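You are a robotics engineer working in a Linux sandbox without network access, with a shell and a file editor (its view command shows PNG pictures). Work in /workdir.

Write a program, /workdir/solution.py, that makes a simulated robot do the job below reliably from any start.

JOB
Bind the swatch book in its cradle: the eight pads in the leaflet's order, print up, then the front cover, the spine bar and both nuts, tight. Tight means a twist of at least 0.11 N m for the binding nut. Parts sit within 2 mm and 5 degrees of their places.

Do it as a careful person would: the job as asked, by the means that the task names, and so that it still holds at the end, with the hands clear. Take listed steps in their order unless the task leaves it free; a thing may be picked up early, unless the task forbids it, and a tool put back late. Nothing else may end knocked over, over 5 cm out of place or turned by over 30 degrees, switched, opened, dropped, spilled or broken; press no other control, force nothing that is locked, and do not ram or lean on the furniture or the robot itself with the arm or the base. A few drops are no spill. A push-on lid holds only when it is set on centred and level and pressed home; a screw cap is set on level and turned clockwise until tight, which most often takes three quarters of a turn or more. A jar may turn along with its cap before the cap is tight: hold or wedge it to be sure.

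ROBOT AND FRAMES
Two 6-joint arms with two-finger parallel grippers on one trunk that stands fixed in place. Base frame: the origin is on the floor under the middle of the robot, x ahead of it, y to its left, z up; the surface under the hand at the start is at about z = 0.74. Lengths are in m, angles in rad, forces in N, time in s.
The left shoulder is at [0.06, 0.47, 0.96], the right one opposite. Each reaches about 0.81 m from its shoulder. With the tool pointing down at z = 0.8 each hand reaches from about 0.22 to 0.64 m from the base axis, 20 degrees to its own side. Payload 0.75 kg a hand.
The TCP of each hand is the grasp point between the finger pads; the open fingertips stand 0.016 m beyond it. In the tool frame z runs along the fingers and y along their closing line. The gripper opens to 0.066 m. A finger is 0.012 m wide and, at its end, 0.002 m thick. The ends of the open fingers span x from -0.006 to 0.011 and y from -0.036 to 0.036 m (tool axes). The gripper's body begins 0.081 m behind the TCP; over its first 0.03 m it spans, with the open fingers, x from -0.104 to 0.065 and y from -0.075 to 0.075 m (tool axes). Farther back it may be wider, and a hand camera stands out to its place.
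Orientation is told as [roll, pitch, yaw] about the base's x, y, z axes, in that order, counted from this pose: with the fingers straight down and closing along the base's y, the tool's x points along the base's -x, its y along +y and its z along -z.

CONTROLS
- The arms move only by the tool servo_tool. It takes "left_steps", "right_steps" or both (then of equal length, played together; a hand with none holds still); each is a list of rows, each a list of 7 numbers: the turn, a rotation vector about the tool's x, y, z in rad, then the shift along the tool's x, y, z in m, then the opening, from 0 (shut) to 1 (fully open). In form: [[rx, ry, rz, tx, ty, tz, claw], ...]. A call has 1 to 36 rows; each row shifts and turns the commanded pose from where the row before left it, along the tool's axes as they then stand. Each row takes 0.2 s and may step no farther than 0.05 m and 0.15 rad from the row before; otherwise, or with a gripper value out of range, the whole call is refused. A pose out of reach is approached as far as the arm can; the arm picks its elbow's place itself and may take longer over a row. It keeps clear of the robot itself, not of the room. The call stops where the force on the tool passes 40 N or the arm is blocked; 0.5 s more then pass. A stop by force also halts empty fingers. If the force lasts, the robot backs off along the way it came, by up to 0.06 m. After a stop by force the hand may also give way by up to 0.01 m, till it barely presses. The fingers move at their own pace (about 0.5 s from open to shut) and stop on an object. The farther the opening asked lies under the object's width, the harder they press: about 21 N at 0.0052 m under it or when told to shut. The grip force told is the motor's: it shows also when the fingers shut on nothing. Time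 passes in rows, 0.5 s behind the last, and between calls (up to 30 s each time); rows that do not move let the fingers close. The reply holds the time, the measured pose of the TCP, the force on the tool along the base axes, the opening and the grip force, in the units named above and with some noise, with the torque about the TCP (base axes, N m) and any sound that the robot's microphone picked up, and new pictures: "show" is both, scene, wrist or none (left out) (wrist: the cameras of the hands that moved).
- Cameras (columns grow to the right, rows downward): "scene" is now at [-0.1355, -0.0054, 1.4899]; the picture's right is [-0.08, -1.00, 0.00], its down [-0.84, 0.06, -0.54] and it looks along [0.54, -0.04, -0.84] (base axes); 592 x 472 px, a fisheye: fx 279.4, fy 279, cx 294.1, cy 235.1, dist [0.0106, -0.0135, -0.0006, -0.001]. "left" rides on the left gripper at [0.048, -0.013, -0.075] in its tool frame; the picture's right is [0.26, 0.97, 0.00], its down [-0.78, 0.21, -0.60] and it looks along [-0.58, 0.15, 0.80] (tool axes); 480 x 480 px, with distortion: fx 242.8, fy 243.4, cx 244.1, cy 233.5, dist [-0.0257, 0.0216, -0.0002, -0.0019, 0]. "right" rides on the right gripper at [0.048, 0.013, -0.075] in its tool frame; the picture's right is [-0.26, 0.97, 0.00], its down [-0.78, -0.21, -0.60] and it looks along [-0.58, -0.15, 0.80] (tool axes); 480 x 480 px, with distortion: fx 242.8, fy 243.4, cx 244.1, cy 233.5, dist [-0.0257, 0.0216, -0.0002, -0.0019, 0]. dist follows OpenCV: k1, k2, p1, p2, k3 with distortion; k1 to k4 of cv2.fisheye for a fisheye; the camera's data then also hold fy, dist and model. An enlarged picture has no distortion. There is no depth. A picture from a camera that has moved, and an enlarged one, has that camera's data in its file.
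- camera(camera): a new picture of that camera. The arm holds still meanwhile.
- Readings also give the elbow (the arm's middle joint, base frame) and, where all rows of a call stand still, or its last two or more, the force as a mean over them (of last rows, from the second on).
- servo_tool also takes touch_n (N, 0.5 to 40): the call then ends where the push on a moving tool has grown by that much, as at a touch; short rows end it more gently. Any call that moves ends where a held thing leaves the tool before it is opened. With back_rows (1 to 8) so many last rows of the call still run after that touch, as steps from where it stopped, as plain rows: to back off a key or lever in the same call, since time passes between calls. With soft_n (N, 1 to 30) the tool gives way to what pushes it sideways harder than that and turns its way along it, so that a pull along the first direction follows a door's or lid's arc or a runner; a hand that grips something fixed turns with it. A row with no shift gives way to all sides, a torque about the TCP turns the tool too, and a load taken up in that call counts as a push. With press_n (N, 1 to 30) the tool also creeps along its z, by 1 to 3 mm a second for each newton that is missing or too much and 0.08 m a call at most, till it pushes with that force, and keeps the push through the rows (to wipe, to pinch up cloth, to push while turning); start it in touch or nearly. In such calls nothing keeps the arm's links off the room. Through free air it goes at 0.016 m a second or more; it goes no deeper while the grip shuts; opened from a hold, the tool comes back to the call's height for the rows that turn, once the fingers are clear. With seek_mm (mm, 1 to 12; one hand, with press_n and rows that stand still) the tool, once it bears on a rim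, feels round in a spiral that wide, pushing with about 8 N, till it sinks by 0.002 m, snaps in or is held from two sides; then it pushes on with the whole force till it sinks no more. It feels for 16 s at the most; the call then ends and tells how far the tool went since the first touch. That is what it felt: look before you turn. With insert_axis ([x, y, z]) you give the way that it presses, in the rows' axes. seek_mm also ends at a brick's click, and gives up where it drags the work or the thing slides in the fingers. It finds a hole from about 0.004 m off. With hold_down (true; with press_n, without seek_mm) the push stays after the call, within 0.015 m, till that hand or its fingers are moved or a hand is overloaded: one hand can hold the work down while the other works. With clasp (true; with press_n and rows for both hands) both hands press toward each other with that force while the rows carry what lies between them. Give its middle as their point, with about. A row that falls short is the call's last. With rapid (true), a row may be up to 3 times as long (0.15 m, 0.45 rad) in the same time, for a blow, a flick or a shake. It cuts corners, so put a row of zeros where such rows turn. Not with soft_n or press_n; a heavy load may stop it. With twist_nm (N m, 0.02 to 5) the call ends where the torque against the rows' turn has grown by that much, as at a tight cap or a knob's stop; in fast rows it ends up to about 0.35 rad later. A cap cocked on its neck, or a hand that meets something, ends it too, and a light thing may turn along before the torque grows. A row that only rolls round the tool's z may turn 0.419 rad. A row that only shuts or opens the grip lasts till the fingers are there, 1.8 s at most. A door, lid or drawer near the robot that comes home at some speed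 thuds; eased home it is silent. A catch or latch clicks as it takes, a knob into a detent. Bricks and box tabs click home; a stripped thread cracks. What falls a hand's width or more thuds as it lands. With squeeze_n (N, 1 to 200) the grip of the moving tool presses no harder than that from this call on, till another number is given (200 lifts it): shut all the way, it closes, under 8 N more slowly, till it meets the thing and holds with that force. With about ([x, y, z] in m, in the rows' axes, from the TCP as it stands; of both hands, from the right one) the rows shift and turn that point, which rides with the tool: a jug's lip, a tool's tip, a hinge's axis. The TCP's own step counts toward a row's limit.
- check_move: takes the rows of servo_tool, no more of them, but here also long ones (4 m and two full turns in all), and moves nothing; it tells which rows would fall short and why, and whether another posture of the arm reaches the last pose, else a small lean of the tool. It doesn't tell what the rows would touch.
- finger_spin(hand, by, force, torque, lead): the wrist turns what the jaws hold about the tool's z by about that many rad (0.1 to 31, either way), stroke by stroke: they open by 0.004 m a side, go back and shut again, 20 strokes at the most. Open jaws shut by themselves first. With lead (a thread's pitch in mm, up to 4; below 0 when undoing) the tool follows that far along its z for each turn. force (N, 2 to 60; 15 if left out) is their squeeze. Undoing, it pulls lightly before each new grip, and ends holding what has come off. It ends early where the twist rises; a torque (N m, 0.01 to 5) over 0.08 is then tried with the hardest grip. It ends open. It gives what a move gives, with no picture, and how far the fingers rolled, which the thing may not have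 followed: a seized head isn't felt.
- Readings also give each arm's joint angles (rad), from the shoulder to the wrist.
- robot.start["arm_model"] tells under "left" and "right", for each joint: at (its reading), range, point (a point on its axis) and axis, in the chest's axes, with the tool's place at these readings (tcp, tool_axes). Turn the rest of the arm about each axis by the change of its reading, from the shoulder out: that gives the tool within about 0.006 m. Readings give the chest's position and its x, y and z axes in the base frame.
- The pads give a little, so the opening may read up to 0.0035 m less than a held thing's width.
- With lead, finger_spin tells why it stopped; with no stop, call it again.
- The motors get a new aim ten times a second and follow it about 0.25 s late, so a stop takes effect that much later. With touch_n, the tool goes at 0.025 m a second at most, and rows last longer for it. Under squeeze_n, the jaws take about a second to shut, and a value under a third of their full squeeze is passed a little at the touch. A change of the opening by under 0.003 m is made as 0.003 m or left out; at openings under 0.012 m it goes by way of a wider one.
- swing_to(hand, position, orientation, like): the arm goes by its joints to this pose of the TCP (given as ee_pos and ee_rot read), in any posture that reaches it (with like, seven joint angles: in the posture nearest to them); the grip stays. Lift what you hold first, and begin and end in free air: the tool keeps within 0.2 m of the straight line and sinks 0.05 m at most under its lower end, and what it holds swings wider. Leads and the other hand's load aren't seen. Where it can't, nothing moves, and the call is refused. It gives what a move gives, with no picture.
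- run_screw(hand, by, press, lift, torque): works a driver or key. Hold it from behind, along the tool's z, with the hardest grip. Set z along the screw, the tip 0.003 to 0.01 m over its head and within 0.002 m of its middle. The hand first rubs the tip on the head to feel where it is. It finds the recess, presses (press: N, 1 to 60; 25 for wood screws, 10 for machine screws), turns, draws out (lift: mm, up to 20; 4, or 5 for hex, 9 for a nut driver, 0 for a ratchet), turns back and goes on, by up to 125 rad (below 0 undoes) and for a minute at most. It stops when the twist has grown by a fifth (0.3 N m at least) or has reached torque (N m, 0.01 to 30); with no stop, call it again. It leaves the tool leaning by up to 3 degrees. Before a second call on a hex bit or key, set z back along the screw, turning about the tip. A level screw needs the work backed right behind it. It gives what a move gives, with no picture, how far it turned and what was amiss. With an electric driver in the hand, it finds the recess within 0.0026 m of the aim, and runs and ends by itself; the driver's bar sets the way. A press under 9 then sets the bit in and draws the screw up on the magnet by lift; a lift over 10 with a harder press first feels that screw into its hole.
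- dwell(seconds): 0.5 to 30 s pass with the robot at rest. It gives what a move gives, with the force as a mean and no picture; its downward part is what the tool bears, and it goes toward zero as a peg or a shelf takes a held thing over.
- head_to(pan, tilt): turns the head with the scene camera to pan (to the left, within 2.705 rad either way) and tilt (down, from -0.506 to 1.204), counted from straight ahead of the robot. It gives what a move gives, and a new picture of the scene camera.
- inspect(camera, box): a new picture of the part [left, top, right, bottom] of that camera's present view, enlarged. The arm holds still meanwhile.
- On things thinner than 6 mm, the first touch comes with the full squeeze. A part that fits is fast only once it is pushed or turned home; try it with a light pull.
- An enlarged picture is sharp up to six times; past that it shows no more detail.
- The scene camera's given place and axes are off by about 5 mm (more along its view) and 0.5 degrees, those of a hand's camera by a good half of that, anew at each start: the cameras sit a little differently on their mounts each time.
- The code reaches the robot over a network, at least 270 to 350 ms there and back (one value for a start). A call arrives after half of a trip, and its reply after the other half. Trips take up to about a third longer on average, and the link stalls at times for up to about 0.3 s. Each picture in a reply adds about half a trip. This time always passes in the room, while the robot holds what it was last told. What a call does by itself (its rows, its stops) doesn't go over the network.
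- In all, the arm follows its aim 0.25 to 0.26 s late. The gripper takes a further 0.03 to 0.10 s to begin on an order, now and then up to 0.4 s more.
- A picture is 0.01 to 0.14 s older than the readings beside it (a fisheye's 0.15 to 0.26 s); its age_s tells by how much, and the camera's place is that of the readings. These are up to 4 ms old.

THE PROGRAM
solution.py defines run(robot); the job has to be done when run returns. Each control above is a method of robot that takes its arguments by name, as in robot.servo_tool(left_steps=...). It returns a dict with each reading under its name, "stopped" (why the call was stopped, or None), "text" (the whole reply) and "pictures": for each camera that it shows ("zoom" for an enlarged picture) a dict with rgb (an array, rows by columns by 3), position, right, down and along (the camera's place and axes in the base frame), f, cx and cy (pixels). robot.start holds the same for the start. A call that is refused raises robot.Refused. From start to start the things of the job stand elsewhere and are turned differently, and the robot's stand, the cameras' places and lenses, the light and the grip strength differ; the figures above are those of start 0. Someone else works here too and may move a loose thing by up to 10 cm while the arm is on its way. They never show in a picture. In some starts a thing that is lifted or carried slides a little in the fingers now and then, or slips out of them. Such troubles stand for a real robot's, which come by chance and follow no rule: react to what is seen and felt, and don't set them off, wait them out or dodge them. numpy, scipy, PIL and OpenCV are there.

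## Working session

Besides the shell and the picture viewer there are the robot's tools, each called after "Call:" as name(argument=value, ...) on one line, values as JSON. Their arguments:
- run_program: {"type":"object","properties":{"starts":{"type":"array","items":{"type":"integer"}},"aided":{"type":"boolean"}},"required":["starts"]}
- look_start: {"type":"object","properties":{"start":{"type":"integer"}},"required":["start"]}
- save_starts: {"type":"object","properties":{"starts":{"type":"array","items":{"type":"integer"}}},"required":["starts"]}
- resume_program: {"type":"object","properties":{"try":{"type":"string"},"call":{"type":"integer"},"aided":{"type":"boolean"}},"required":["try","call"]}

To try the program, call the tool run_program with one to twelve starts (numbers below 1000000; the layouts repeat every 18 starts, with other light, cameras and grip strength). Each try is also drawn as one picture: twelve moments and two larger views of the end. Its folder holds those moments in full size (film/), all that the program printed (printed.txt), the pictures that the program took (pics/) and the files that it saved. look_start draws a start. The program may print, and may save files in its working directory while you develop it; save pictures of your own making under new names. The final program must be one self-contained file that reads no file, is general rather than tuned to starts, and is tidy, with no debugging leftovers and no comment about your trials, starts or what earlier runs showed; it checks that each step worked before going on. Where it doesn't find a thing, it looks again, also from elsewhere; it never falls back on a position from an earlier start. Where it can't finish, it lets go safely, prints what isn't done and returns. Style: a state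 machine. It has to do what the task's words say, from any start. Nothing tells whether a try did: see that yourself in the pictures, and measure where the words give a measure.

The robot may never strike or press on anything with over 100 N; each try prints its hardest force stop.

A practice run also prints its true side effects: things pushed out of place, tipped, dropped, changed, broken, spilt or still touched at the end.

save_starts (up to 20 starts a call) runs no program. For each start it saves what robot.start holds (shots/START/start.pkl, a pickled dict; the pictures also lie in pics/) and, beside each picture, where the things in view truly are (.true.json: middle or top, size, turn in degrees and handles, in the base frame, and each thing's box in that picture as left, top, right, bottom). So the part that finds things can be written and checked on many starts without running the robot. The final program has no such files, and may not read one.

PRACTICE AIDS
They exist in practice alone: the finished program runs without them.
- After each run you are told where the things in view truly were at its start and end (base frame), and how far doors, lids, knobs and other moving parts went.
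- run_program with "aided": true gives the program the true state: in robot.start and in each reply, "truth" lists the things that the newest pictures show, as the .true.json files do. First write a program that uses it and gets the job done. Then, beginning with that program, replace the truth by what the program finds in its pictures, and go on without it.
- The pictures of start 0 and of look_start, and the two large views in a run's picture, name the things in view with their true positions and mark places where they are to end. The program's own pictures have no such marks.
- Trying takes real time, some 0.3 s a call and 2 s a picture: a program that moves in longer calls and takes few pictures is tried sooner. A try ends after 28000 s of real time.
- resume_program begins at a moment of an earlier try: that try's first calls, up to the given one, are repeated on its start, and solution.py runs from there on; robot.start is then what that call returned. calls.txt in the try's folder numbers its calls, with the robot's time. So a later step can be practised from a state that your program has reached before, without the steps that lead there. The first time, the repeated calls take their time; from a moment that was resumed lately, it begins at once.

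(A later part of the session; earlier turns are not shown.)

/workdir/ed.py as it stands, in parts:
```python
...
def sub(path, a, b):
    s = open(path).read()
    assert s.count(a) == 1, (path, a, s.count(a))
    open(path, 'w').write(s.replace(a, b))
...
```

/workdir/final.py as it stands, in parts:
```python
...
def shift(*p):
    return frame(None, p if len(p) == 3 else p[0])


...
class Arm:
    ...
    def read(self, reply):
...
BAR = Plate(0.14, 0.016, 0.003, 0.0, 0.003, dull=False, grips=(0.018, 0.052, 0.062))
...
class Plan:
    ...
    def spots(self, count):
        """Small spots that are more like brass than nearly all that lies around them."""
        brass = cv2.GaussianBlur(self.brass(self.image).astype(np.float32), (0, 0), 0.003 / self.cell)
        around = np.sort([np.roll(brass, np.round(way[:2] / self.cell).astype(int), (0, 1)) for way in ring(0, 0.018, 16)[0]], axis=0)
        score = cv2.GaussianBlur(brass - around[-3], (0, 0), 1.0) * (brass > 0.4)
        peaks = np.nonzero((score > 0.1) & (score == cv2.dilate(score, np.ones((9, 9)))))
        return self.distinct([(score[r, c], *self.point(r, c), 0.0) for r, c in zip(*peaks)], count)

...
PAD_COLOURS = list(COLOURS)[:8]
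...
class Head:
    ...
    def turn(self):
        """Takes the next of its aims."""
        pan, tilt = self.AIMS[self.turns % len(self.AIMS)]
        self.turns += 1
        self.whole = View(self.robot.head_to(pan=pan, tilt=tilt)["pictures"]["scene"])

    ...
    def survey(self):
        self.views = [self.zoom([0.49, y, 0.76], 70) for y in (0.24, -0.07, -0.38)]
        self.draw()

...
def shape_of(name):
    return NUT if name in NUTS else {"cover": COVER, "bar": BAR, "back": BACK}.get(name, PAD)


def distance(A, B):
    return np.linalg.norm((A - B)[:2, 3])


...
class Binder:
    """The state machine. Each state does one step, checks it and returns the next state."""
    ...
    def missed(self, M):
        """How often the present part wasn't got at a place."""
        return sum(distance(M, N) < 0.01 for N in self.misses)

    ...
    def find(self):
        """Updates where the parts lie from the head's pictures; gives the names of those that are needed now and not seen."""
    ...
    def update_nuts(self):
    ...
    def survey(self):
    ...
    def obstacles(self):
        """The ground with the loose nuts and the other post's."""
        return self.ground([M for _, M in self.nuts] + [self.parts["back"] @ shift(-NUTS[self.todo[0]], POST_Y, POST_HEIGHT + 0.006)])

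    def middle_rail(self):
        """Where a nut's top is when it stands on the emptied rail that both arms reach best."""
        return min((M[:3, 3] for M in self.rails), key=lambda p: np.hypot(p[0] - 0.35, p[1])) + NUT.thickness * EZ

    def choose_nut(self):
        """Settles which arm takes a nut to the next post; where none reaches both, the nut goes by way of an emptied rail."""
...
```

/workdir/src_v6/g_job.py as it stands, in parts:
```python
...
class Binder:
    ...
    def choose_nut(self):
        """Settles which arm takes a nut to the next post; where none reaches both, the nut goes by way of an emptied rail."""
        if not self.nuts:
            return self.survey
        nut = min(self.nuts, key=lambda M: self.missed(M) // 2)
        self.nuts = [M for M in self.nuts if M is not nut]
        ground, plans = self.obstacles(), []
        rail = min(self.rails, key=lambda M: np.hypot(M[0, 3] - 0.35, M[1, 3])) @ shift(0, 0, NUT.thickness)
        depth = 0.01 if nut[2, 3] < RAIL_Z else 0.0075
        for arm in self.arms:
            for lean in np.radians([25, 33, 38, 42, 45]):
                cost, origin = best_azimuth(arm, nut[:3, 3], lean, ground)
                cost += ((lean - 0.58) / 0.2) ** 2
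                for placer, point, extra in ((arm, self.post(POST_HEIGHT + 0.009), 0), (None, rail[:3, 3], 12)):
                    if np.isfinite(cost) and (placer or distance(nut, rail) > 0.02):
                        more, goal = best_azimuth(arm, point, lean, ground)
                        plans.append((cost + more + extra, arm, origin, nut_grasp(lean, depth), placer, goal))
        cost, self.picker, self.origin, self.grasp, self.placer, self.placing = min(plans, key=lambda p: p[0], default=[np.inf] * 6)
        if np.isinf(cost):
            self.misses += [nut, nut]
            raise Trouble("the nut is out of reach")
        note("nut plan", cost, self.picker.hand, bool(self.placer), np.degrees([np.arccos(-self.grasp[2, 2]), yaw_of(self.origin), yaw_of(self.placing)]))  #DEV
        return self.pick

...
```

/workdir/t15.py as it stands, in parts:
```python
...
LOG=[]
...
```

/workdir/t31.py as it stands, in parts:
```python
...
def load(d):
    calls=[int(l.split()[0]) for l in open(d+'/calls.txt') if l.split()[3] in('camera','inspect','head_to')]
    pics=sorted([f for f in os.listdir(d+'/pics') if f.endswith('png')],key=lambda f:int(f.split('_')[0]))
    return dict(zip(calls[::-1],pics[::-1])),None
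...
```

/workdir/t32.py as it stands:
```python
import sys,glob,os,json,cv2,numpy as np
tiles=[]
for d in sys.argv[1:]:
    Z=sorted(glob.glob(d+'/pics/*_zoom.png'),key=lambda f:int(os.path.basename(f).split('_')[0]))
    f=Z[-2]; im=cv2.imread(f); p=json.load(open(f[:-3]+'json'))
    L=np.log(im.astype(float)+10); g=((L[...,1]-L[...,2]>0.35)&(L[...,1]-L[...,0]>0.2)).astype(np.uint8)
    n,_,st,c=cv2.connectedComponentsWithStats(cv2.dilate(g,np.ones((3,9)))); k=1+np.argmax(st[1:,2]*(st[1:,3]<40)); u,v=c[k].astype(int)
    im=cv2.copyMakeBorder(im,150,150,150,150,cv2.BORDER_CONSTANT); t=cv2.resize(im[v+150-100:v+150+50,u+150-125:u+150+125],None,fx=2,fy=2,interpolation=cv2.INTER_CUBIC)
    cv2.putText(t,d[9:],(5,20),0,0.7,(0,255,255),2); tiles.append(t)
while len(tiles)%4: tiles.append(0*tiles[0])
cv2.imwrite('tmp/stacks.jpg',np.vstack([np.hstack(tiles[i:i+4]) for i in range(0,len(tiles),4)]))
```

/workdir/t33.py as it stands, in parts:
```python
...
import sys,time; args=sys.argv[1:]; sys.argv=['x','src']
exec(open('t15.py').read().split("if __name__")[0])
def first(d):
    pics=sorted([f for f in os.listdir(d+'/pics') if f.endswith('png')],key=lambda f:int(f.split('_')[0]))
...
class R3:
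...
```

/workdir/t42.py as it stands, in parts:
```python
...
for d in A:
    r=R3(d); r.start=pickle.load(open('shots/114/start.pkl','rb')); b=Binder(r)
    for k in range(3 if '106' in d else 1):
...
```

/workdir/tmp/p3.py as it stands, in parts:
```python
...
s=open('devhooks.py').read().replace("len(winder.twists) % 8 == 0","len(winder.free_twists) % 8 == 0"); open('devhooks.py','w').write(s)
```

View /workdir/tmp/f106.jpg

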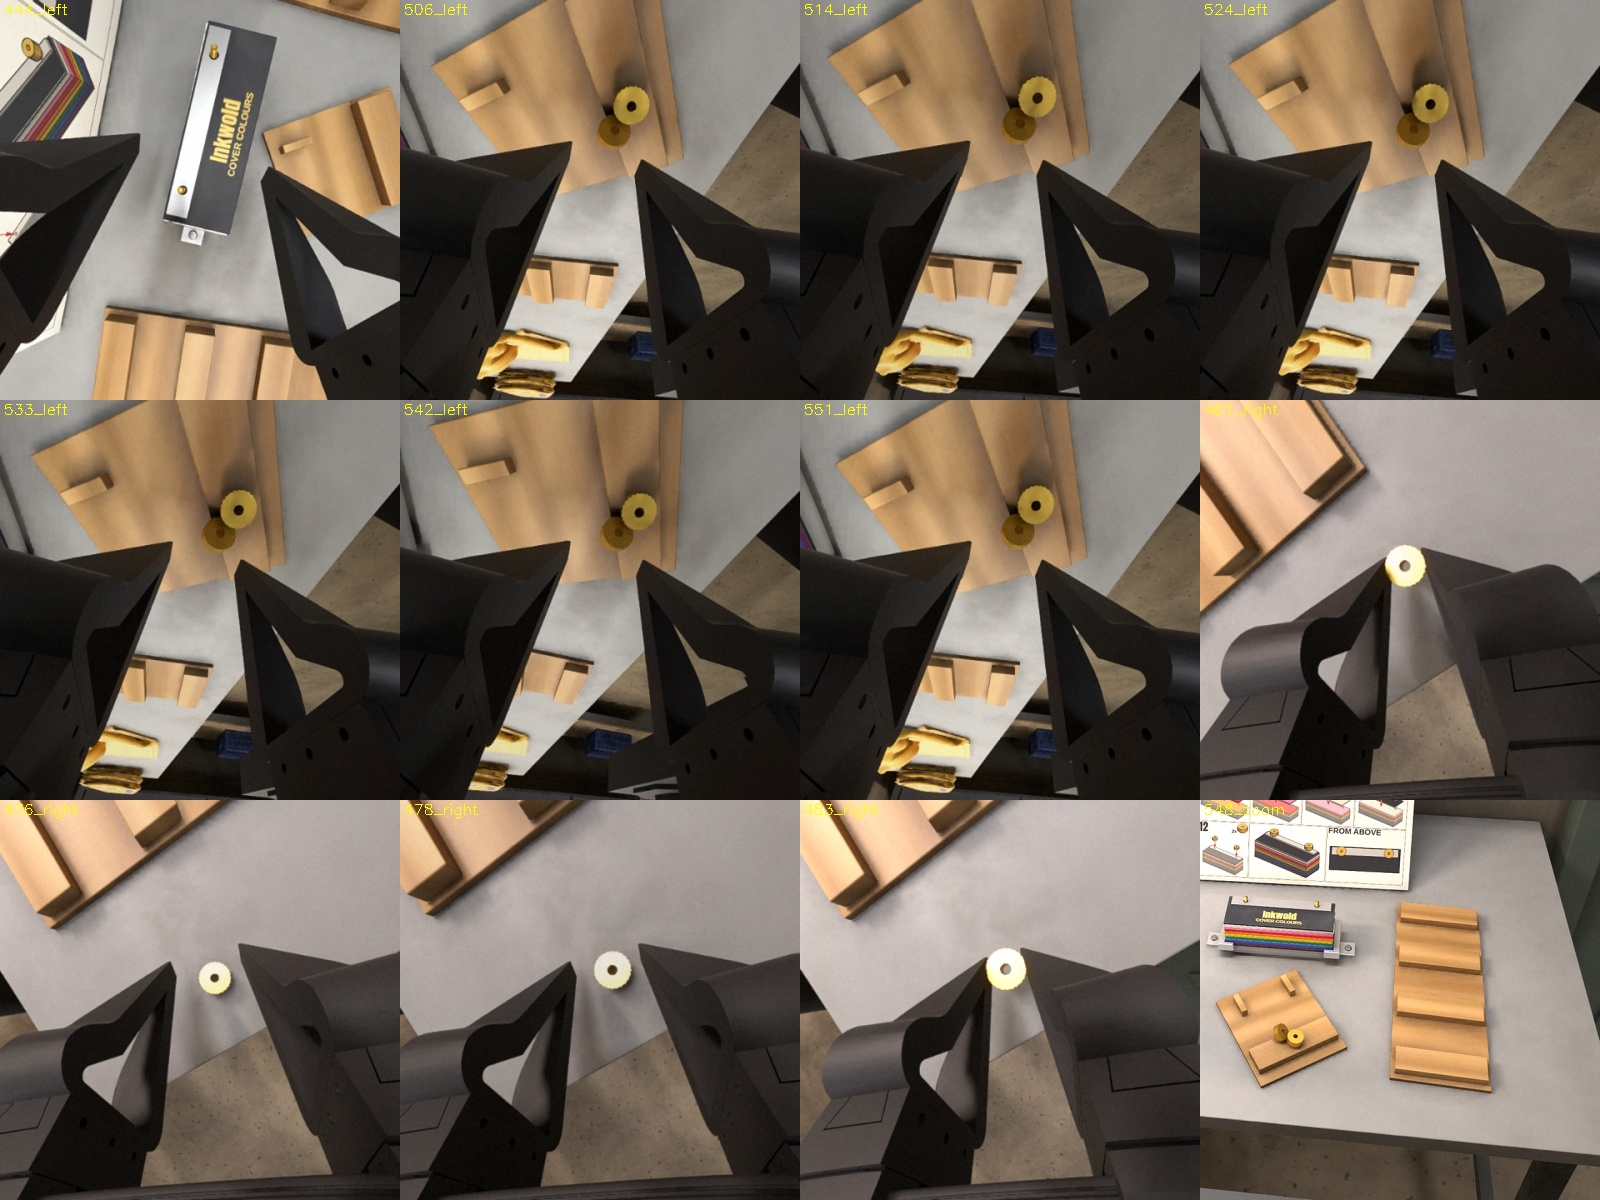

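View /workdir/tmp/stacks.jpg

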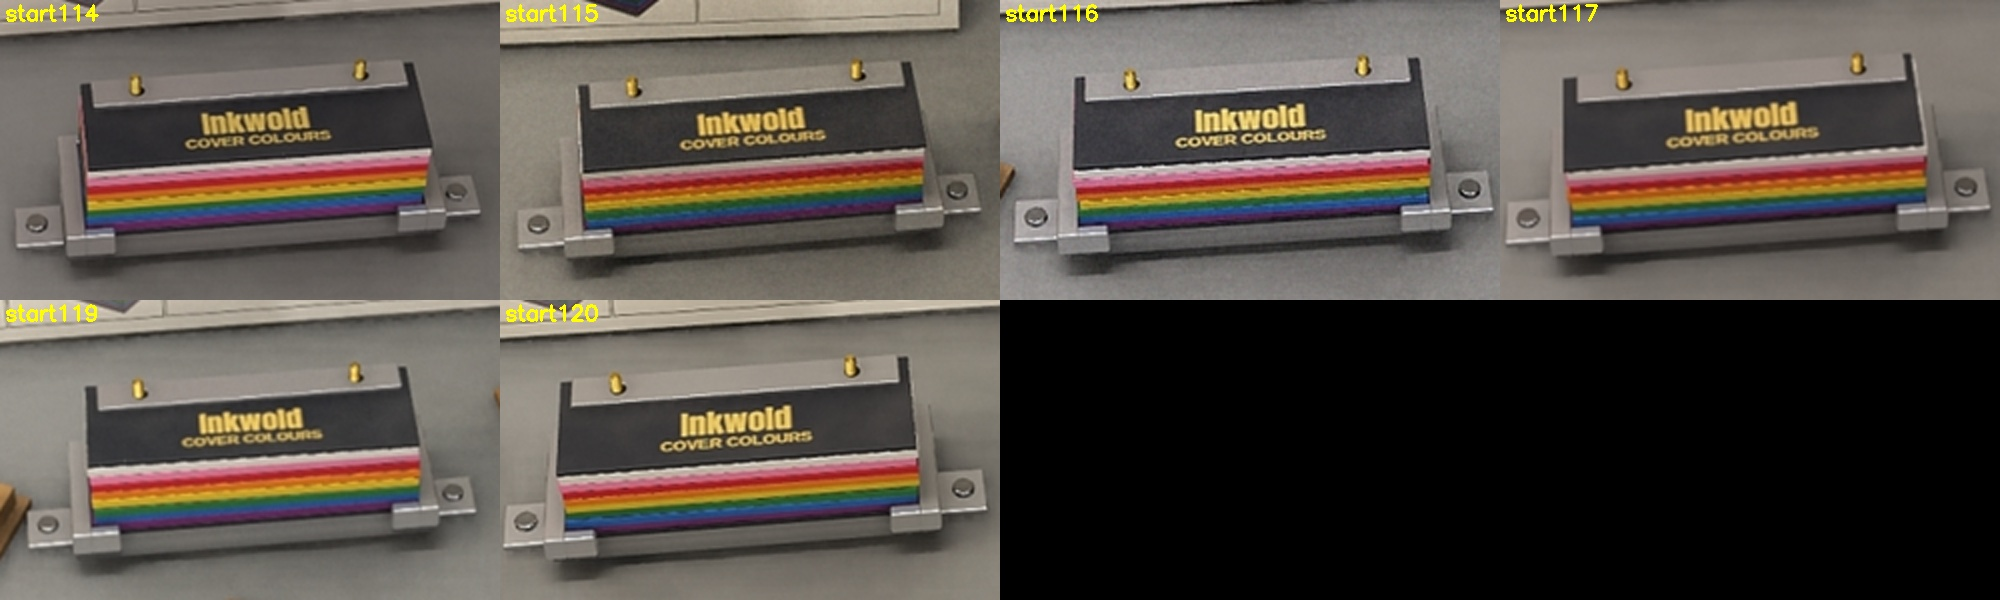

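```bash
cd /workdir && P=runs/058_start118/pics; python mont.py tmp/f118.jpg 4 400 $P/435_left.png $P/437_left.png $P/440_left.png $P/446_left.png $P/454_zoom.png $P/477_zoom.png $P/490_zoom.png $P/532_right.png runs/058_start106/pics/447_zoom.png runs/058_start106/pics/472_zoom.png runs/058_start106/pics/473_zoom.png runs/058_start106/pics/503_zoom.png; grep -n "def choose_nut" -A48 src/g_job.py; grep -n "def hand_over\|def set_down\|def ground" -A26 src/g_job.py
```

```text
471:    def choose_nut(self):
472-        """Settles which arm takes a nut to the next post; where none reaches both, the nut goes by way of an emptied rail."""
473-        if not self.nuts:
474-            return self.survey
475-        self.nuts.sort(key=lambda n: (self.missed(n[1]) // 2, n[0].tilt > 0))
476-        shape, nut = self.nuts.pop(0)
477-        if shape.tilt:
478-            self.tipped, self.origin = shape, nut
479-            return self.choose_tipped
480-        ground, rail, plans = self.obstacles(), self.middle_rail(), []
481-        depth = 0.01 if nut[2, 3] < RAIL_Z else 0.0075
482-        for arm in self.arms:
483-            for lean in np.radians([25, 33, 38, 42, 45]):
484-                cost, origin = best_azimuth(arm, nut[:3, 3], nut_grasp(lean), ground)
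485-                cost += ((lean - 0.58) / 0.2) ** 2
486-                for placer, point, extra in ((arm, self.post(POST_HEIGHT + 0.009), 0), (None, rail, 12)):
487-                    if np.isfinite(cost) and (placer or distance(nut, shift(rail)) > 0.02):
488-                        more, goal = best_azimuth(arm, point, nut_grasp(lean), ground)
489-                        plans.append((cost + more + extra, arm, origin, nut_grasp(lean, depth), placer, goal))
490-        cost, self.picker, self.origin, self.grasp, self.placer, self.placing = min(plans, key=lambda p: p[0], default=[np.inf] * 6)
491-        if np.isinf(cost):
492-            self.misses += [nut, nut]
493-            raise Trouble("the nut is out of reach")
494-        note("nut plan", cost, self.picker.hand, bool(self.placer), np.degrees([np.arccos(-self.grasp[2, 2]), yaw_of(self.origin), yaw_of(self.placing)]))  #DEV
495-        return self.pick
496-
497-    def choose_tipped(self):
498-        """Settles how a nut that has tipped over is turned toward upright."""
499-        plans = [(*righting_grasp(arm, self.tipped, self.origin, self.middle_rail(), self.obstacles()), arm) for arm in self.arms]
500-        cost, self.origin, self.grasp, self.placing, self.picker = min(plans, key=lambda p: p[0])
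501-        self.placer = None
502-        if np.isinf(cost):
503-            self.misses += [self.origin] * 2
504-            raise Trouble("the nut has fallen out of reach")
505-        note("tipped plan", cost, self.picker.hand, np.degrees([self.tipped.tilt, np.arcsin(self.grasp[0, 2]), yaw_of(self.origin), tilt_of(self.placing)]))  #DEV
506-        return self.pick
507-
508-    def see_post(self):
509-        return self.see_book(self.arm, self.top, self.stacked, [NUTS[self.todo[0]]])
510-
511-    def feel_tip(self):
512-        """Sets the nut on the cover beside its post; gives the height at which it would rest on the post's tip."""
513-        arm = self.arm
514-
515-        def over_cover(height):
516-            spot = [0.7 * NUTS[self.todo[0]], -0.011, self.stacked - BAR.thickness + height]
517-            return flat(*apply(self.parts["back"], spot), yaw_of(self.placing))
518-
519-        arm.travel(over_cover(0.025) @ inverse(arm.held @ NUT.underside), 0.87)
239:    def ground(self, nuts=(), plates=()):
240-        """What is known to stand on the table, with nuts whose tops are at some poses and some plates that still lie on their rails."""
241-        boxes = [(M, 0.022, 0.022) for M in nuts] + [(self.parts[name], shape_of(name).length, shape_of(name).width) for name in plates]
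242-        for M in self.rails + [self.parts[name] @ shift(0, 0, -shape_of(name).thickness) for name in plates]:
243-            boxes += [(M, RAIL.length, RAIL.width), (M @ shift(0, 0, REST_Z - RAIL_Z), 0.12, RAIL_PITCH)]
244-        if "back" in self.parts:
245-            book = self.parts["back"]
246-            boxes += [(book @ shift(0, 0, 0.005), 0.18, 0.08), (book @ shift(0, 0, self.stacked - 0.003 * (self.top is BAR)), 0.15, 0.052)]
247-            boxes += [(book @ shift(x, POST_Y, POST_HEIGHT), 0.004, 0.004) for x in (-POST_X, POST_X) if plates]
248-        return Ground(TABLE_Z, boxes)
249-
250-    # -- taking and leaving
251-
252-    def take(self, arm, shape, M, grasp):
253-        """Comes down on a part that lies at about M, and grips it."""
254-        nut = isinstance(shape, Nut)
255-        fallen = self.placer is None and not nut
256-        if nut:
257-            far, near = ([side, side, 0.0002, 0.003, 0.003, shape.swivel] for side in (0.005, 0.002))
258-        else:
259-            far = [0.006, 0.006, 0.005, 0.08, 0.04, 0.04] if fallen else [0.005, 0.005, 0.003, 0.015, 0.015, 0.04]
260-            near = [0.003, 0.003, 0.002, 0.015, 0.015, 0.02]
261-        arm.claw = arm.claw_for(shape, 0.008)
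262-        arm.travel(shift(0, 0, 0.027) @ M @ grasp)
263-        N = self.see(arm, shape, M, far, 16)
264-        if N is not None:
265-            arm.hover(shift(0, 0, 0.011 if nut else 0.009) @ N @ grasp @ TOE, TOE, (0.0015, 0.003, 0.02, 0.05) if nut else (0.002, 0.004, 0.025, 0.02))
--
406:    def hand_over(self):
407-        """Holds the plate out between the arms, and lets the other hand take it by its free end."""
408-        giver, taker, ground = self.arm, self.placer, Ground(RAIL_Z + PAD.thickness)
409-        places = [flat(x, y, 0.805, yaw_of(self.parts["back"])) for x in (0.34, 0.38, 0.42) for y in (-0.05, 0.0, 0.05)]
410-        place = min(places, key=lambda M: strain(giver, M @ inverse(giver.held), ground) + strain(taker, M @ self.placing, ground)
411-                    + np.hypot(M[0, 3] - 0.4, M[1, 3]))
412-        giver.travel(place @ inverse(giver.held))
413-        self.see_held()
414-        self.take(taker, self.shape, giver.tool @ giver.held, self.placing)
415-        self.release(giver)
416-        self.use(taker)
417-        self.see_held(16)
418-        return self.thread
419-
420-    def lower(self, goal):
421-        """Lowers the plate from a pose of its holes over the posts till the fingers are just over the stack; False if it doesn't get there."""
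422-        arm, shape, floor = self.arm, self.shape, self.parts["back"][2, 3]
423-        entered = floor + POST_HEIGHT - 0.004
424-        sunk = arm.sink(arm.held @ shape.underside, entered, 0.005) or arm.dip(arm.held @ shape.underside, entered, 0.012) < entered + 0.001
425-        self.see_held(12)
426-        if not sunk or apply(arm.tool @ arm.held, shape.holes)[:, 2].max() - shape.thickness > entered + 0.0025:
427-            return False
428-        toes = apply(inverse(arm.held), [Fingers(arm.width).corners(Fingers.TOE, side) for side in (1, -1)])
429-        low = floor + max(self.stacked, 0.004) + max(0.0, -shape.thickness - toes[:, 2].min()) + 0.001
430-        arm.sink(arm.held @ shape.underside, low, over=goal[:3, 3])
431-        note("released", ((arm.tool @ arm.held @ shape.underside)[2, 3] - floor - self.stacked) * 1e3, (low - floor - self.stacked) * 1e3)  #DEV
432-        return (arm.tool @ arm.held @ shape.underside)[2, 3] < max(low + 0.005, entered - 0.004)
```

View /workdir/tmp/f118.jpg

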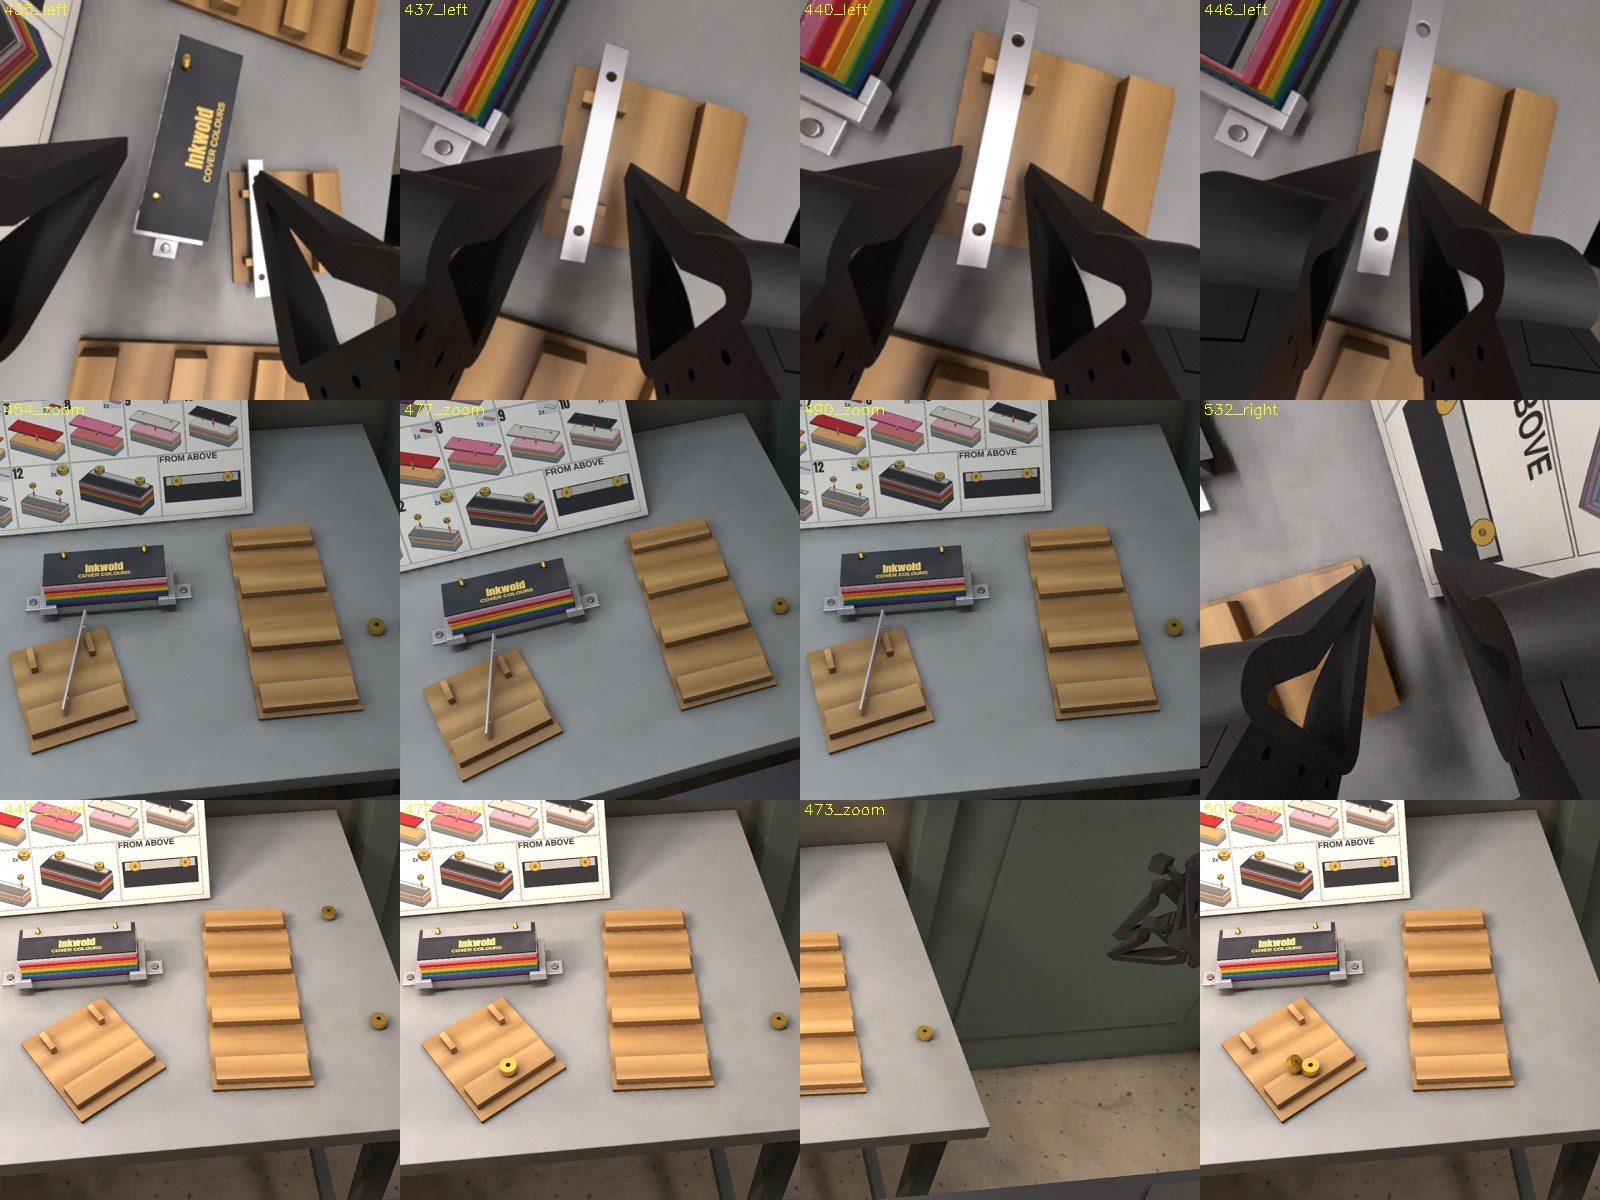

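```bash
cd /workdir; for d in runs/058_start*; do echo $d $(stat -c %y $d/solution.py $d/pics/000_scene.png $d/$(ls $d/pics | tail -1 | sed 's|^|pics/|') $d/film.png | cut -c12-19); done; for d in runs/05[0-5]_*; do echo $d $(wc -l < $d/calls.txt) $(stat -c %y $d/solution.py $d/pics/000_scene.png $d/film.png 2>/dev/null| cut -c12-19); done; sed -n 170,238p src/g_job.py; sed -n 266,345p src/g_job.py
```

```text
runs/058_start106 09:34:24 00:00:00 00:00:00 00:00:00
runs/058_start114 09:34:53 00:00:00 00:00:00 00:00:00
runs/058_start115 09:34:26 00:00:00 00:00:00 00:00:00
runs/058_start116 09:34:26 00:00:00 00:00:00 00:00:00
runs/058_start117 09:34:26 00:00:00 00:00:00 00:00:00
runs/058_start118 09:34:51 00:00:00 00:00:00 00:00:00
runs/058_start119 09:34:53 00:00:00 00:00:00 00:00:00
runs/058_start120 09:34:53 00:00:00 00:00:00 00:00:00
runs/050_start79 725 02:15:17 00:00:00
runs/051_start98 755 02:38:15 00:00:00
runs/052_start98 782 03:26:19 00:00:00
runs/053_start98 568 03:43:35 00:00:00
runs/054_start98 677 04:03:49 00:00:00
runs/055_start102 967 05:25:23 00:00:00 00:00:00
runs/055_start103 962 05:25:23 00:00:00 00:00:00
runs/055_start104 953 05:25:23 00:00:00 00:00:00
runs/055_start105 1198 05:25:23 00:00:00 00:00:00
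            if grade > 0.84:
                break
        import sys; tag = sys._getframe(1).f_code.co_name + str(reach)  #DEV
        note(tag, arm.hand, gap(M, best[1] if best[1] is not None else M) * 1e3, best[0], "*" if step.any() else "", None if tag != "above" or best[1] is None else face_colour(view, shape, inverse(view.pose) @ best[1])); snap(tag, view, (shape, best[1] if best[1] is not None else M))  #DEV
        return best[1] if best[0] > least else None

    def see_held(self, reach=8):
        """Finds how the part lies in the working hand."""
        arm, shape = self.arm, self.shape
        spread = [0.002, 0.002, 0.0002, 0.005, 0.005, 1e-5] if shape is NUT else [0.003, 0.003, 0.003, 0.05, 0.05, 0.03]
        M = self.see(arm, shape, arm.tool @ arm.held, spread, reach, 0.5 if shape is NUT else 0.65)
        if M is None or abs(arm.width - shape.width) > 0.005:
            raise Trouble(f"the {self.todo[0]} has left its place in the fingers")
        arm.held = inverse(arm.tool) @ M

    def seat(self, shape, height):
        """A plate's pose on the posts with its underside at a height over the back cover."""
        return self.parts["back"] @ shift(0, POST_Y - shape.hole_y, height + shape.thickness)

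    def see_book(self, arm, top, stacked, places=(-POST_X, POST_X)):
        """Finds the top of a stack and the posts at some places as this arm sees them; True if all of them are there."""
        view, book = arm.look(), self.parts["back"]
        eye, tips = inverse(view.pose), shift(sum(places), POST_Y, POST_HEIGHT)
        for x in {-POST_X, POST_X} - set(places):
            view.cover(apply(eye @ book @ shift(x, POST_Y, stacked + NUT.thickness), np.vstack([NUT.hull, NUT.hull + 0.005 * EZ])), 3)
        if arm.held is not None:
            view.cover(apply(eye @ arm.tool @ arm.held, self.shape.hull), 3)
        layers = [(top, stacked)] + [(BarredCover(), stacked - BAR.thickness)] * (top is BAR)
        loose = [np.array([0.0006, 0.0006, 0.001, 0.02, 0.01, 0.009]) * {BACK: 0.01, BAR: 0.6}.get(top, 1)] * len(layers)

        def place(x):
            return book @ tips @ small(x[:6]) @ inverse(tips)

        def lying(x, k):
            shape, height = layers[k]
            return place(x) @ shift(0, POST_Y - shape.hole_y, height) @ small(x[6 * k + 6:6 * k + 12])

        fit = Fit([(view, Posts(stacked, [post]), lambda x: eye @ place(x)) for post in places]
                  + [(view, shape, lambda x, k=k: eye @ lying(x, k)) for k, (shape, _) in enumerate(layers)],
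                  np.concatenate([[0.003, 0.003, 0.002, 0.005, 0.005, 0.015], *loose]), 12)
        posts = [fit.support(k, (POST, TIP)) for k in range(len(places))]
        note("book", arm.hand, fit.x[:12] * 1e3, [fit.support(len(places) + k, (RIM,)) for k in range(len(layers))], posts)  #DEV
        snap("book", view, *[(shape, lying(fit.x, k)) for k, (shape, _) in enumerate(layers)], *[(Posts(stacked, places), place(fit.x))] * bool(places))  #DEV
        if fit.support(len(places), (RIM,)) < 0.6 or min(posts, default=1) < 0.35:
            return False
        self.parts["back"], self.seer = levelled(place(fit.x) @ tips) @ inverse(tips), arm if len(places) > 1 else None
        return True

    def viewpoint(self, arm, tool):
        """A tool pose over the book, tipped up about its camera as far as it takes to have both posts well in view."""
        eye = shift((tool @ arm.mount)[:3, 3])
        tips = apply(self.parts["back"], Posts(0.0).feet + POST_HEIGHT * EZ)
        for pitch in np.arange(0.0, 0.35, 0.03):
            M = eye @ frame(rot(pitch * unit(np.cross(tool[:3, 2], EZ)))) @ inverse(eye) @ tool
            X = apply(inverse(M @ arm.mount), tips)
            if (np.abs(X[:, :2]) < 0.72 * X[:, 2:]).all():
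                break
        return M

    def visit_book(self, arm, top, stacked, grasp):
        """Looks at the book from one place after another, near those for a grasp; True once it is seen as expected."""
        self.use(arm)
        arm.claw = 1.0
        for along, aside, up in ((0.0, 0.0, 0.035), (0.01, -0.012, 0.045), (-0.01, 0.008, 0.028)):
            arm.travel(self.viewpoint(arm, self.seat(PAD, POST_HEIGHT + up) @ shift(along, aside, 0) @ grasp), 0.85)
            if self.see_book(arm, top, stacked):
                return True
        return False

            N = self.see(arm, shape, N, near, 8)
        if N is None:
            self.misses.append(M)
            raise Trouble(f"the {self.todo[0]} isn't where it was")
        if not arm.sink(TOE, (N @ grasp @ TOE)[2, 3]) and fallen:
            arm.rise(-0.005)  # so that the fingertip stays on the ground while the slanted jaws shut
        note("at grasp", gap(N @ grasp, arm.tool) * 1e3)  #DEV
        arm.fingers(0.0, 5, squeeze_n=200 if nut else 14)
        note("width", arm.width); fallen and snap("gripped", arm.look(), (shape, N))  #DEV
        if abs(arm.width - shape.width) > 0.005:
            self.misses.append(M)
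            raise Trouble(f"the {self.todo[0]} isn't in the fingers")
        arm.held = inverse(arm.tool) @ N

    @staticmethod
    def release(arm, rise=0.035):
        arm.fingers(min(1.0, (arm.width + 0.014) / arm.FULL_WIDTH))
        arm.held = None
        arm.rise(rise)

    def put_down(self, goal):
        """Sets the part in the working hand down with its top at a pose."""
        arm = self.arm
        arm.travel(shift(0, 0, 0.02) @ goal @ inverse(arm.held))
        arm.hover(shift(0, 0, 0.006) @ goal, arm.held, (0.0015, 0.003, 0.03, 0.04))
        arm.sink(arm.held, goal[2, 3] - 0.001, 0.004)
        self.release(arm)

    def choose(self):
        if SHORT[0]: shorten(self)  #DEV
        if not self.todo:
            return self.finish
        if self.todo[0] in NUTS:
            return self.screw if self.on_post else self.choose_nut
        return self.return_rest if self.todo[0] == "rest" else self.choose_plate

    def pick(self):
        self.use(self.picker)
        self.take(self.arm, self.shape, self.origin, self.grasp)
        if self.shape in (PAD, COVER) and on_rail(self.shape, self.origin) and all(distance(M, self.origin) > 0.06 for M in self.rails):
            self.rails.append(levelled(self.origin) @ shift(0, 0, -self.shape.thickness))
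        self.arm.rise(0.035)
        if not self.tipped:
            self.see_held(16)
        if self.placer is None:
            return self.relay
        return self.set_nut if self.shape is NUT else self.thread if self.placer is self.arm else self.hand_over

    def relay(self):
        """Puts the part on an emptied rail, to take it anew from there."""
        self.put_down(self.placing)
        self.misses, self.troubles = [], self.troubles + 1
        return self.survey if self.troubles < self.TRIES else self.give_up

    # -- plates

    def choose_plate(self):
        """Settles which arm picks the next plate and which one threads it, and how they grip it."""
        shape, self.origin = self.shape, self.parts[self.todo[0]]
        if self.rails and (self.missed(self.origin) or not on_rail(shape, self.origin)):
            return self.choose_stray
        seats = [self.seat(shape, height + 0.003) for height in (self.stacked, POST_HEIGHT)]
        room = max(0.0, self.origin[2, 3] - shape.thickness - REST_Z - 0.001)
        plans = []
        for arm, other in (self.arms, self.arms[::-1]):
            cost, grasp = best_grasp(arm, shape, [self.origin] + seats, min(room, 0.006))
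            plans.append((cost, arm, grasp, arm, grasp))
            if cost > 5:
                (first, picking), (second, placing) = best_grasp(arm, shape, [self.origin], room, 0.05), best_grasp(other, shape, seats, 0.006)
                plans.append((first + second + 4 + 50 * (first > 9), arm, picking, other, placing))
        cost, self.picker, self.grasp, self.placer, self.placing = min(plans, key=lambda p: p[0])
        if cost > 50 and shape is PAD and self.drawn is None and self.free_rail() is not None:
            return self.draw_rest
        if np.isinf(cost):
            self.misses.append(self.origin)
            raise Trouble(f"the {self.todo[0]} is out of reach")
        if self.seer is not self.placer and not self.visit_book(self.placer, self.top, self.stacked, self.placing):
            raise Trouble("the book isn't as it was")
        return self.pick
```

```bash
cd /workdir && cat > t43.py <<'EOF'
import sys,time; A=sys.argv[1:]
exec(open("t33.py").read().split("\nif __name__")[0])
np.set_printoptions(precision=2,suppress=True,linewidth=200)
d='runs/058_start106'
r=R3(d); r.start=pickle.load(open('shots/114/start.pkl','rb')); b=Binder(r)
b.head.turn(); b.find()
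b.rails=[b.parts[n]@shift(0,0,-shape_of(n).thickness) for n in PAD_COLOURS+['cover']]
b.todo=['first nut']; b.stacked=0.046; b.top=BAR
for k in (446,471,502):
    r.L=['%d_zoom.png'%(k+i) for i in range(3)]; b.head.survey(); LOG.clear()
    print(k,'spots',np.array(b.head.plan.spots(20))[:,:2].tolist().__len__(),[np.round(s[:2],3).tolist() for s in b.head.plan.spots(20)][:20])
    print('  nuts',b.update_nuts(),[(s.tilt,M[:3,3]) for s,M in b.nuts]); [print('    ',l[1],l[2],l[3],l[5]) for l in LOG if l[0]=='  nut?']
EOF
time python t43.py
```

```text
446 spots 6 [[0.428, -0.276], [0.622, -0.256], [0.556, 0.026], [0.558, 0.162], [0.558, 0.126], [0.556, 0.082]]
  nuts [] [(np.float64(0.0), array([ 0.64, -0.26,  0.75])), (np.float64(0.0), array([ 0.44, -0.28,  0.75]))]
     0.9848484848484849 0.0 [ 438.08 -280.76  751.69] [0.78 0.82 0.83 0.84 0.97 0.01 0.01 0.01]
     1.0 0.0 [ 636.83 -260.9   751.8 ] [0.8  0.83 0.85 0.86 0.94 0.   0.01 0.01]
     0.7987096774193548 47.0 [536.39  80.01 819.8 ] [0.21 0.26 0.28 0.31 0.34 0.04 0.24 0.33]
471 spots 6 [[0.428, -0.276], [0.556, 0.026], [0.558, 0.16], [0.392, 0.058], [0.558, 0.118], [0.558, 0.094]]
  nuts [] [(np.float64(0.0), array([ 0.44, -0.28,  0.75])), (np.float64(0.0), array([0.39, 0.06, 0.77]))]
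     0.9848484848484849 0.0 [ 438.09 -280.79  751.69] [0.77 0.81 0.83 0.84 0.97 0.01 0.01 0.01]
     0.9545454545454546 0.0 [390.22  56.98 770.67] [0.75 0.78 0.78 0.79 0.81 0.4  0.41 0.42]
     0.76 47.0 [537.65 109.26 819.85] [0.18 0.25 0.27 0.3  0.35 0.   0.05 0.24]
     0.8084848484848485 47.0 [536.65  91.63 819.8 ] [0.2  0.24 0.26 0.29 0.34 0.03 0.3  0.38]
502 spots 6 [[0.556, 0.026], [0.558, 0.16], [0.558, 0.122], [0.558, 0.092], [0.4, 0.072], [0.386, 0.054]]
  nuts [] [(np.float64(0.8203047484373349), array([0.39, 0.07, 0.77]))]
     0.8387878787878787 47.0 [536.75  87.21 819.81] [0.21 0.25 0.29 0.29 0.32 0.05 0.33 0.38]
     0.8954838709677418 47.0 [394.68  72.73 770.53] [0.94 0.97 0.97 1.03 1.06 0.4  0.61 0.78]
real	0m17.228s
user	0m17.425s
sys	0m0.339s
```

```bash
cd /workdir && cat > e40.py <<'EOF'
from ed import *
sub(G,'''        self.nuts.sort(key=lambda n: (self.missed(n[1]) // 2, n[0].tilt > 0))
''','''        rail = self.middle_rail()
        self.nuts.sort(key=lambda n: (self.missed(n[1]) // 2, distance(n[1], shift(rail)) > 0.03, n[0].tilt > 0))
''')
sub(G,"        ground, rail, plans = self.obstacles(), self.middle_rail(), []\n        depth = 0.01","        ground, plans = self.obstacles(), []\n        depth = 0.01")
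sub(G,'''where none reaches both, the nut goes by way of an emptied rail."""''','''where none reaches both, it goes by way of an emptied rail, one at a time."""''')
EOF
PYTHONPATH=. python e40.py && grep -n "def middle_rail" -A6 src/g_job.py && sed -i 's/for k in (446,471,502):/for k in (446,471):/' t43.py && cat >> t43.py <<'EOF'
    nxt=b.choose_nut(); print('  ->',nxt.__name__,b.picker.hand,'nut',b.origin[:3,3],'to post' if b.placer else 'to rail',b.middle_rail())
EOF
python t43.py | grep -v "^     " && sh strip.sh && cp final.py solution.py && cp final.py final_v10.py && diff final_v9.py solution.py; python -c "import solution"
```

```text
467:    def middle_rail(self):
468-        """Where a nut's top is when it stands on the emptied rail that both arms reach best."""
469-        return min((M[:3, 3] for M in self.rails), key=lambda p: np.hypot(p[0] - 0.35, p[1])) + NUT.thickness * EZ
470-
471-    def choose_nut(self):
472-        """Settles which arm takes a nut to the next post; where none reaches both, it goes by way of an emptied rail, one at a time."""
473-        if not self.nuts:
446 spots 6 [[0.428, -0.276], [0.622, -0.256], [0.556, 0.026], [0.558, 0.162], [0.558, 0.126], [0.556, 0.082]]
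  nuts [] [(np.float64(0.0), array([ 0.64, -0.26,  0.75])), (np.float64(0.0), array([ 0.44, -0.28,  0.75]))]
  -> pick right nut [ 0.64 -0.26  0.75] to rail [0.39 0.06 0.77]
471 spots 6 [[0.428, -0.276], [0.556, 0.026], [0.558, 0.16], [0.392, 0.058], [0.558, 0.118], [0.558, 0.094]]
  nuts [] [(np.float64(0.0), array([ 0.44, -0.28,  0.75])), (np.float64(0.0), array([0.39, 0.06, 0.77]))]
  -> pick left nut [0.39 0.06 0.77] to post [0.39 0.06 0.77]
1793c1793
<         """Settles which arm takes a nut to the next post; where none reaches both, the nut goes by way of an emptied rail."""
---
>         """Settles which arm takes a nut to the next post; where none reaches both, it goes by way of an emptied rail, one at a time."""
1796c1796,1797
<         self.nuts.sort(key=lambda n: (self.missed(n[1]) // 2, n[0].tilt > 0))
---
>         rail = self.middle_rail()
>         self.nuts.sort(key=lambda n: (self.missed(n[1]) // 2, distance(n[1], shift(rail)) > 0.03, n[0].tilt > 0))
1801c1802
<         ground, rail, plans = self.obstacles(), self.middle_rail(), []
---
>         ground, plans = self.obstacles(), []
```

Call:
run_program(starts=[106])

```text
start 106: the program ran to its end; ended at 2371 s after 1071 calls; force stops 0; side effects: none; picture: runs/059_start106/film.png
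truly, at the start (base frame, m): purple swatch pad middle [0.553, -0.133, 0.76], turned -93.0 degrees; blue swatch pad middle [0.448, 0.33, 0.76], turned -85.0 degrees; green swatch pad middle [0.616, 0.345, 0.76], turned -85.0 degrees; yellow swatch pad middle [0.386, -0.125, 0.76], turned -93.0 degrees; orange swatch pad middle [0.364, 0.322, 0.76], turned -85.0 degrees; red swatch pad middle [0.637, -0.137, 0.76], turned -93.0 degrees; pink swatch pad middle [0.532, 0.337, 0.76], turned -85.0 degrees; white swatch pad middle [0.47, -0.129, 0.76], turned -93.0 degrees; front cover middle [0.397, 0.055, 0.759], turned -57.0 degrees; spine bar middle [0.468, 0.101, 0.759], turned -57.0 degrees; binding nut middle [0.446, -0.282, 0.746], turned -138.0 degrees; binding nut middle [0.644, -0.261, 0.746], turned 53.0 degrees; cover rest middle [0.43, 0.077, 0.749], turned -57.0 degrees; back cover middle [0.568, 0.09, 0.791], turned -90.0 degrees; pad rest middle [0.512, -0.131, 0.749], turned -93.0 degrees; pad rest middle [0.49, 0.334, 0.749], turned -85.0 degrees
truly, at the end (base frame, m): yellow swatch pad middle [0.567, 0.09, 0.782], turned -90.0 degrees; front cover middle [0.568, 0.091, 0.806], turned -90.0 degrees; spine bar middle [0.584, 0.091, 0.809], turned -91.0 degrees; binding nut middle [0.584, 0.14, 0.817], turned -162.0 degrees; binding nut middle [0.584, 0.04, 0.817], turned -38.0 degrees; pad rest middle [0.49, 0.333, 0.749], turned -85.0 degrees; pad rest middle [0.512, -0.131, 0.749], turned -93.0 degrees; yellow t-shirt middle [0.558, 0.758, 0.753], its own corners (two of the hem, then the upper outer ends) [[0.352, 0.892, 0.742], [0.491, 0.593, 0.744], [0.585, 0.633, 0.741], [0.696, 0.978, 0.742]], the middle of its top edge [0.686, 0.687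, 0.742], 58% lying open; cover rest middle [0.43, 0.077, 0.749], turned -57.0 degrees
In hand_over: the right arm met something
Tight: first nut, 6.7 turns, 0.20 N m
Tight: second nut, 5.7 turns, 0.36 N m
Tight: first nut again, 5.9 turns, 0.39 N m
The book is bound.
```

```bash
cd /workdir && cmp solution.py final_v10.py && cmp solution.py runs/059_start106/solution.py && echo same && python t32.py runs/059_start106
```

```text
same
```

View /workdir/tmp/stacks.jpg

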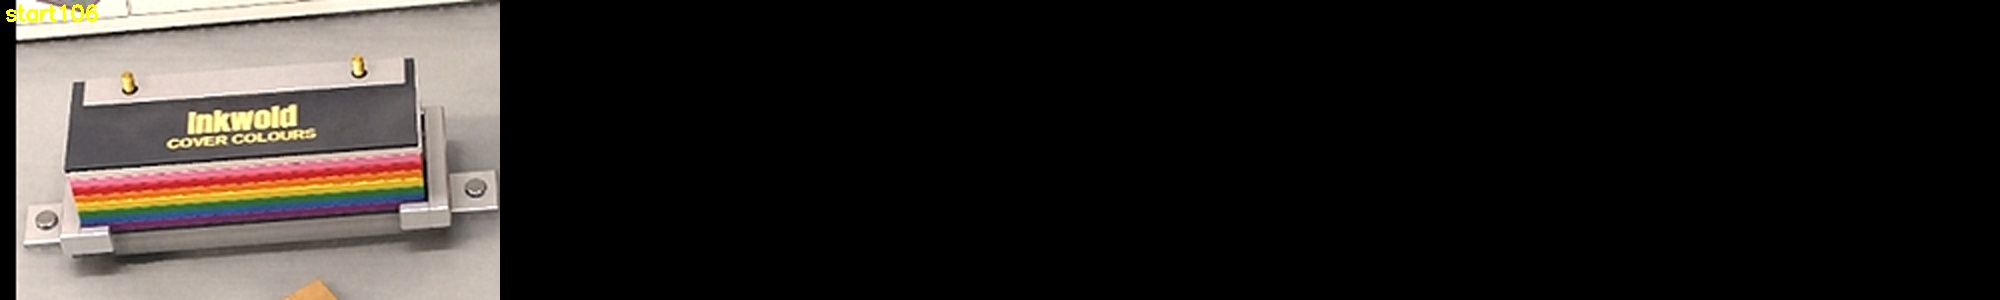

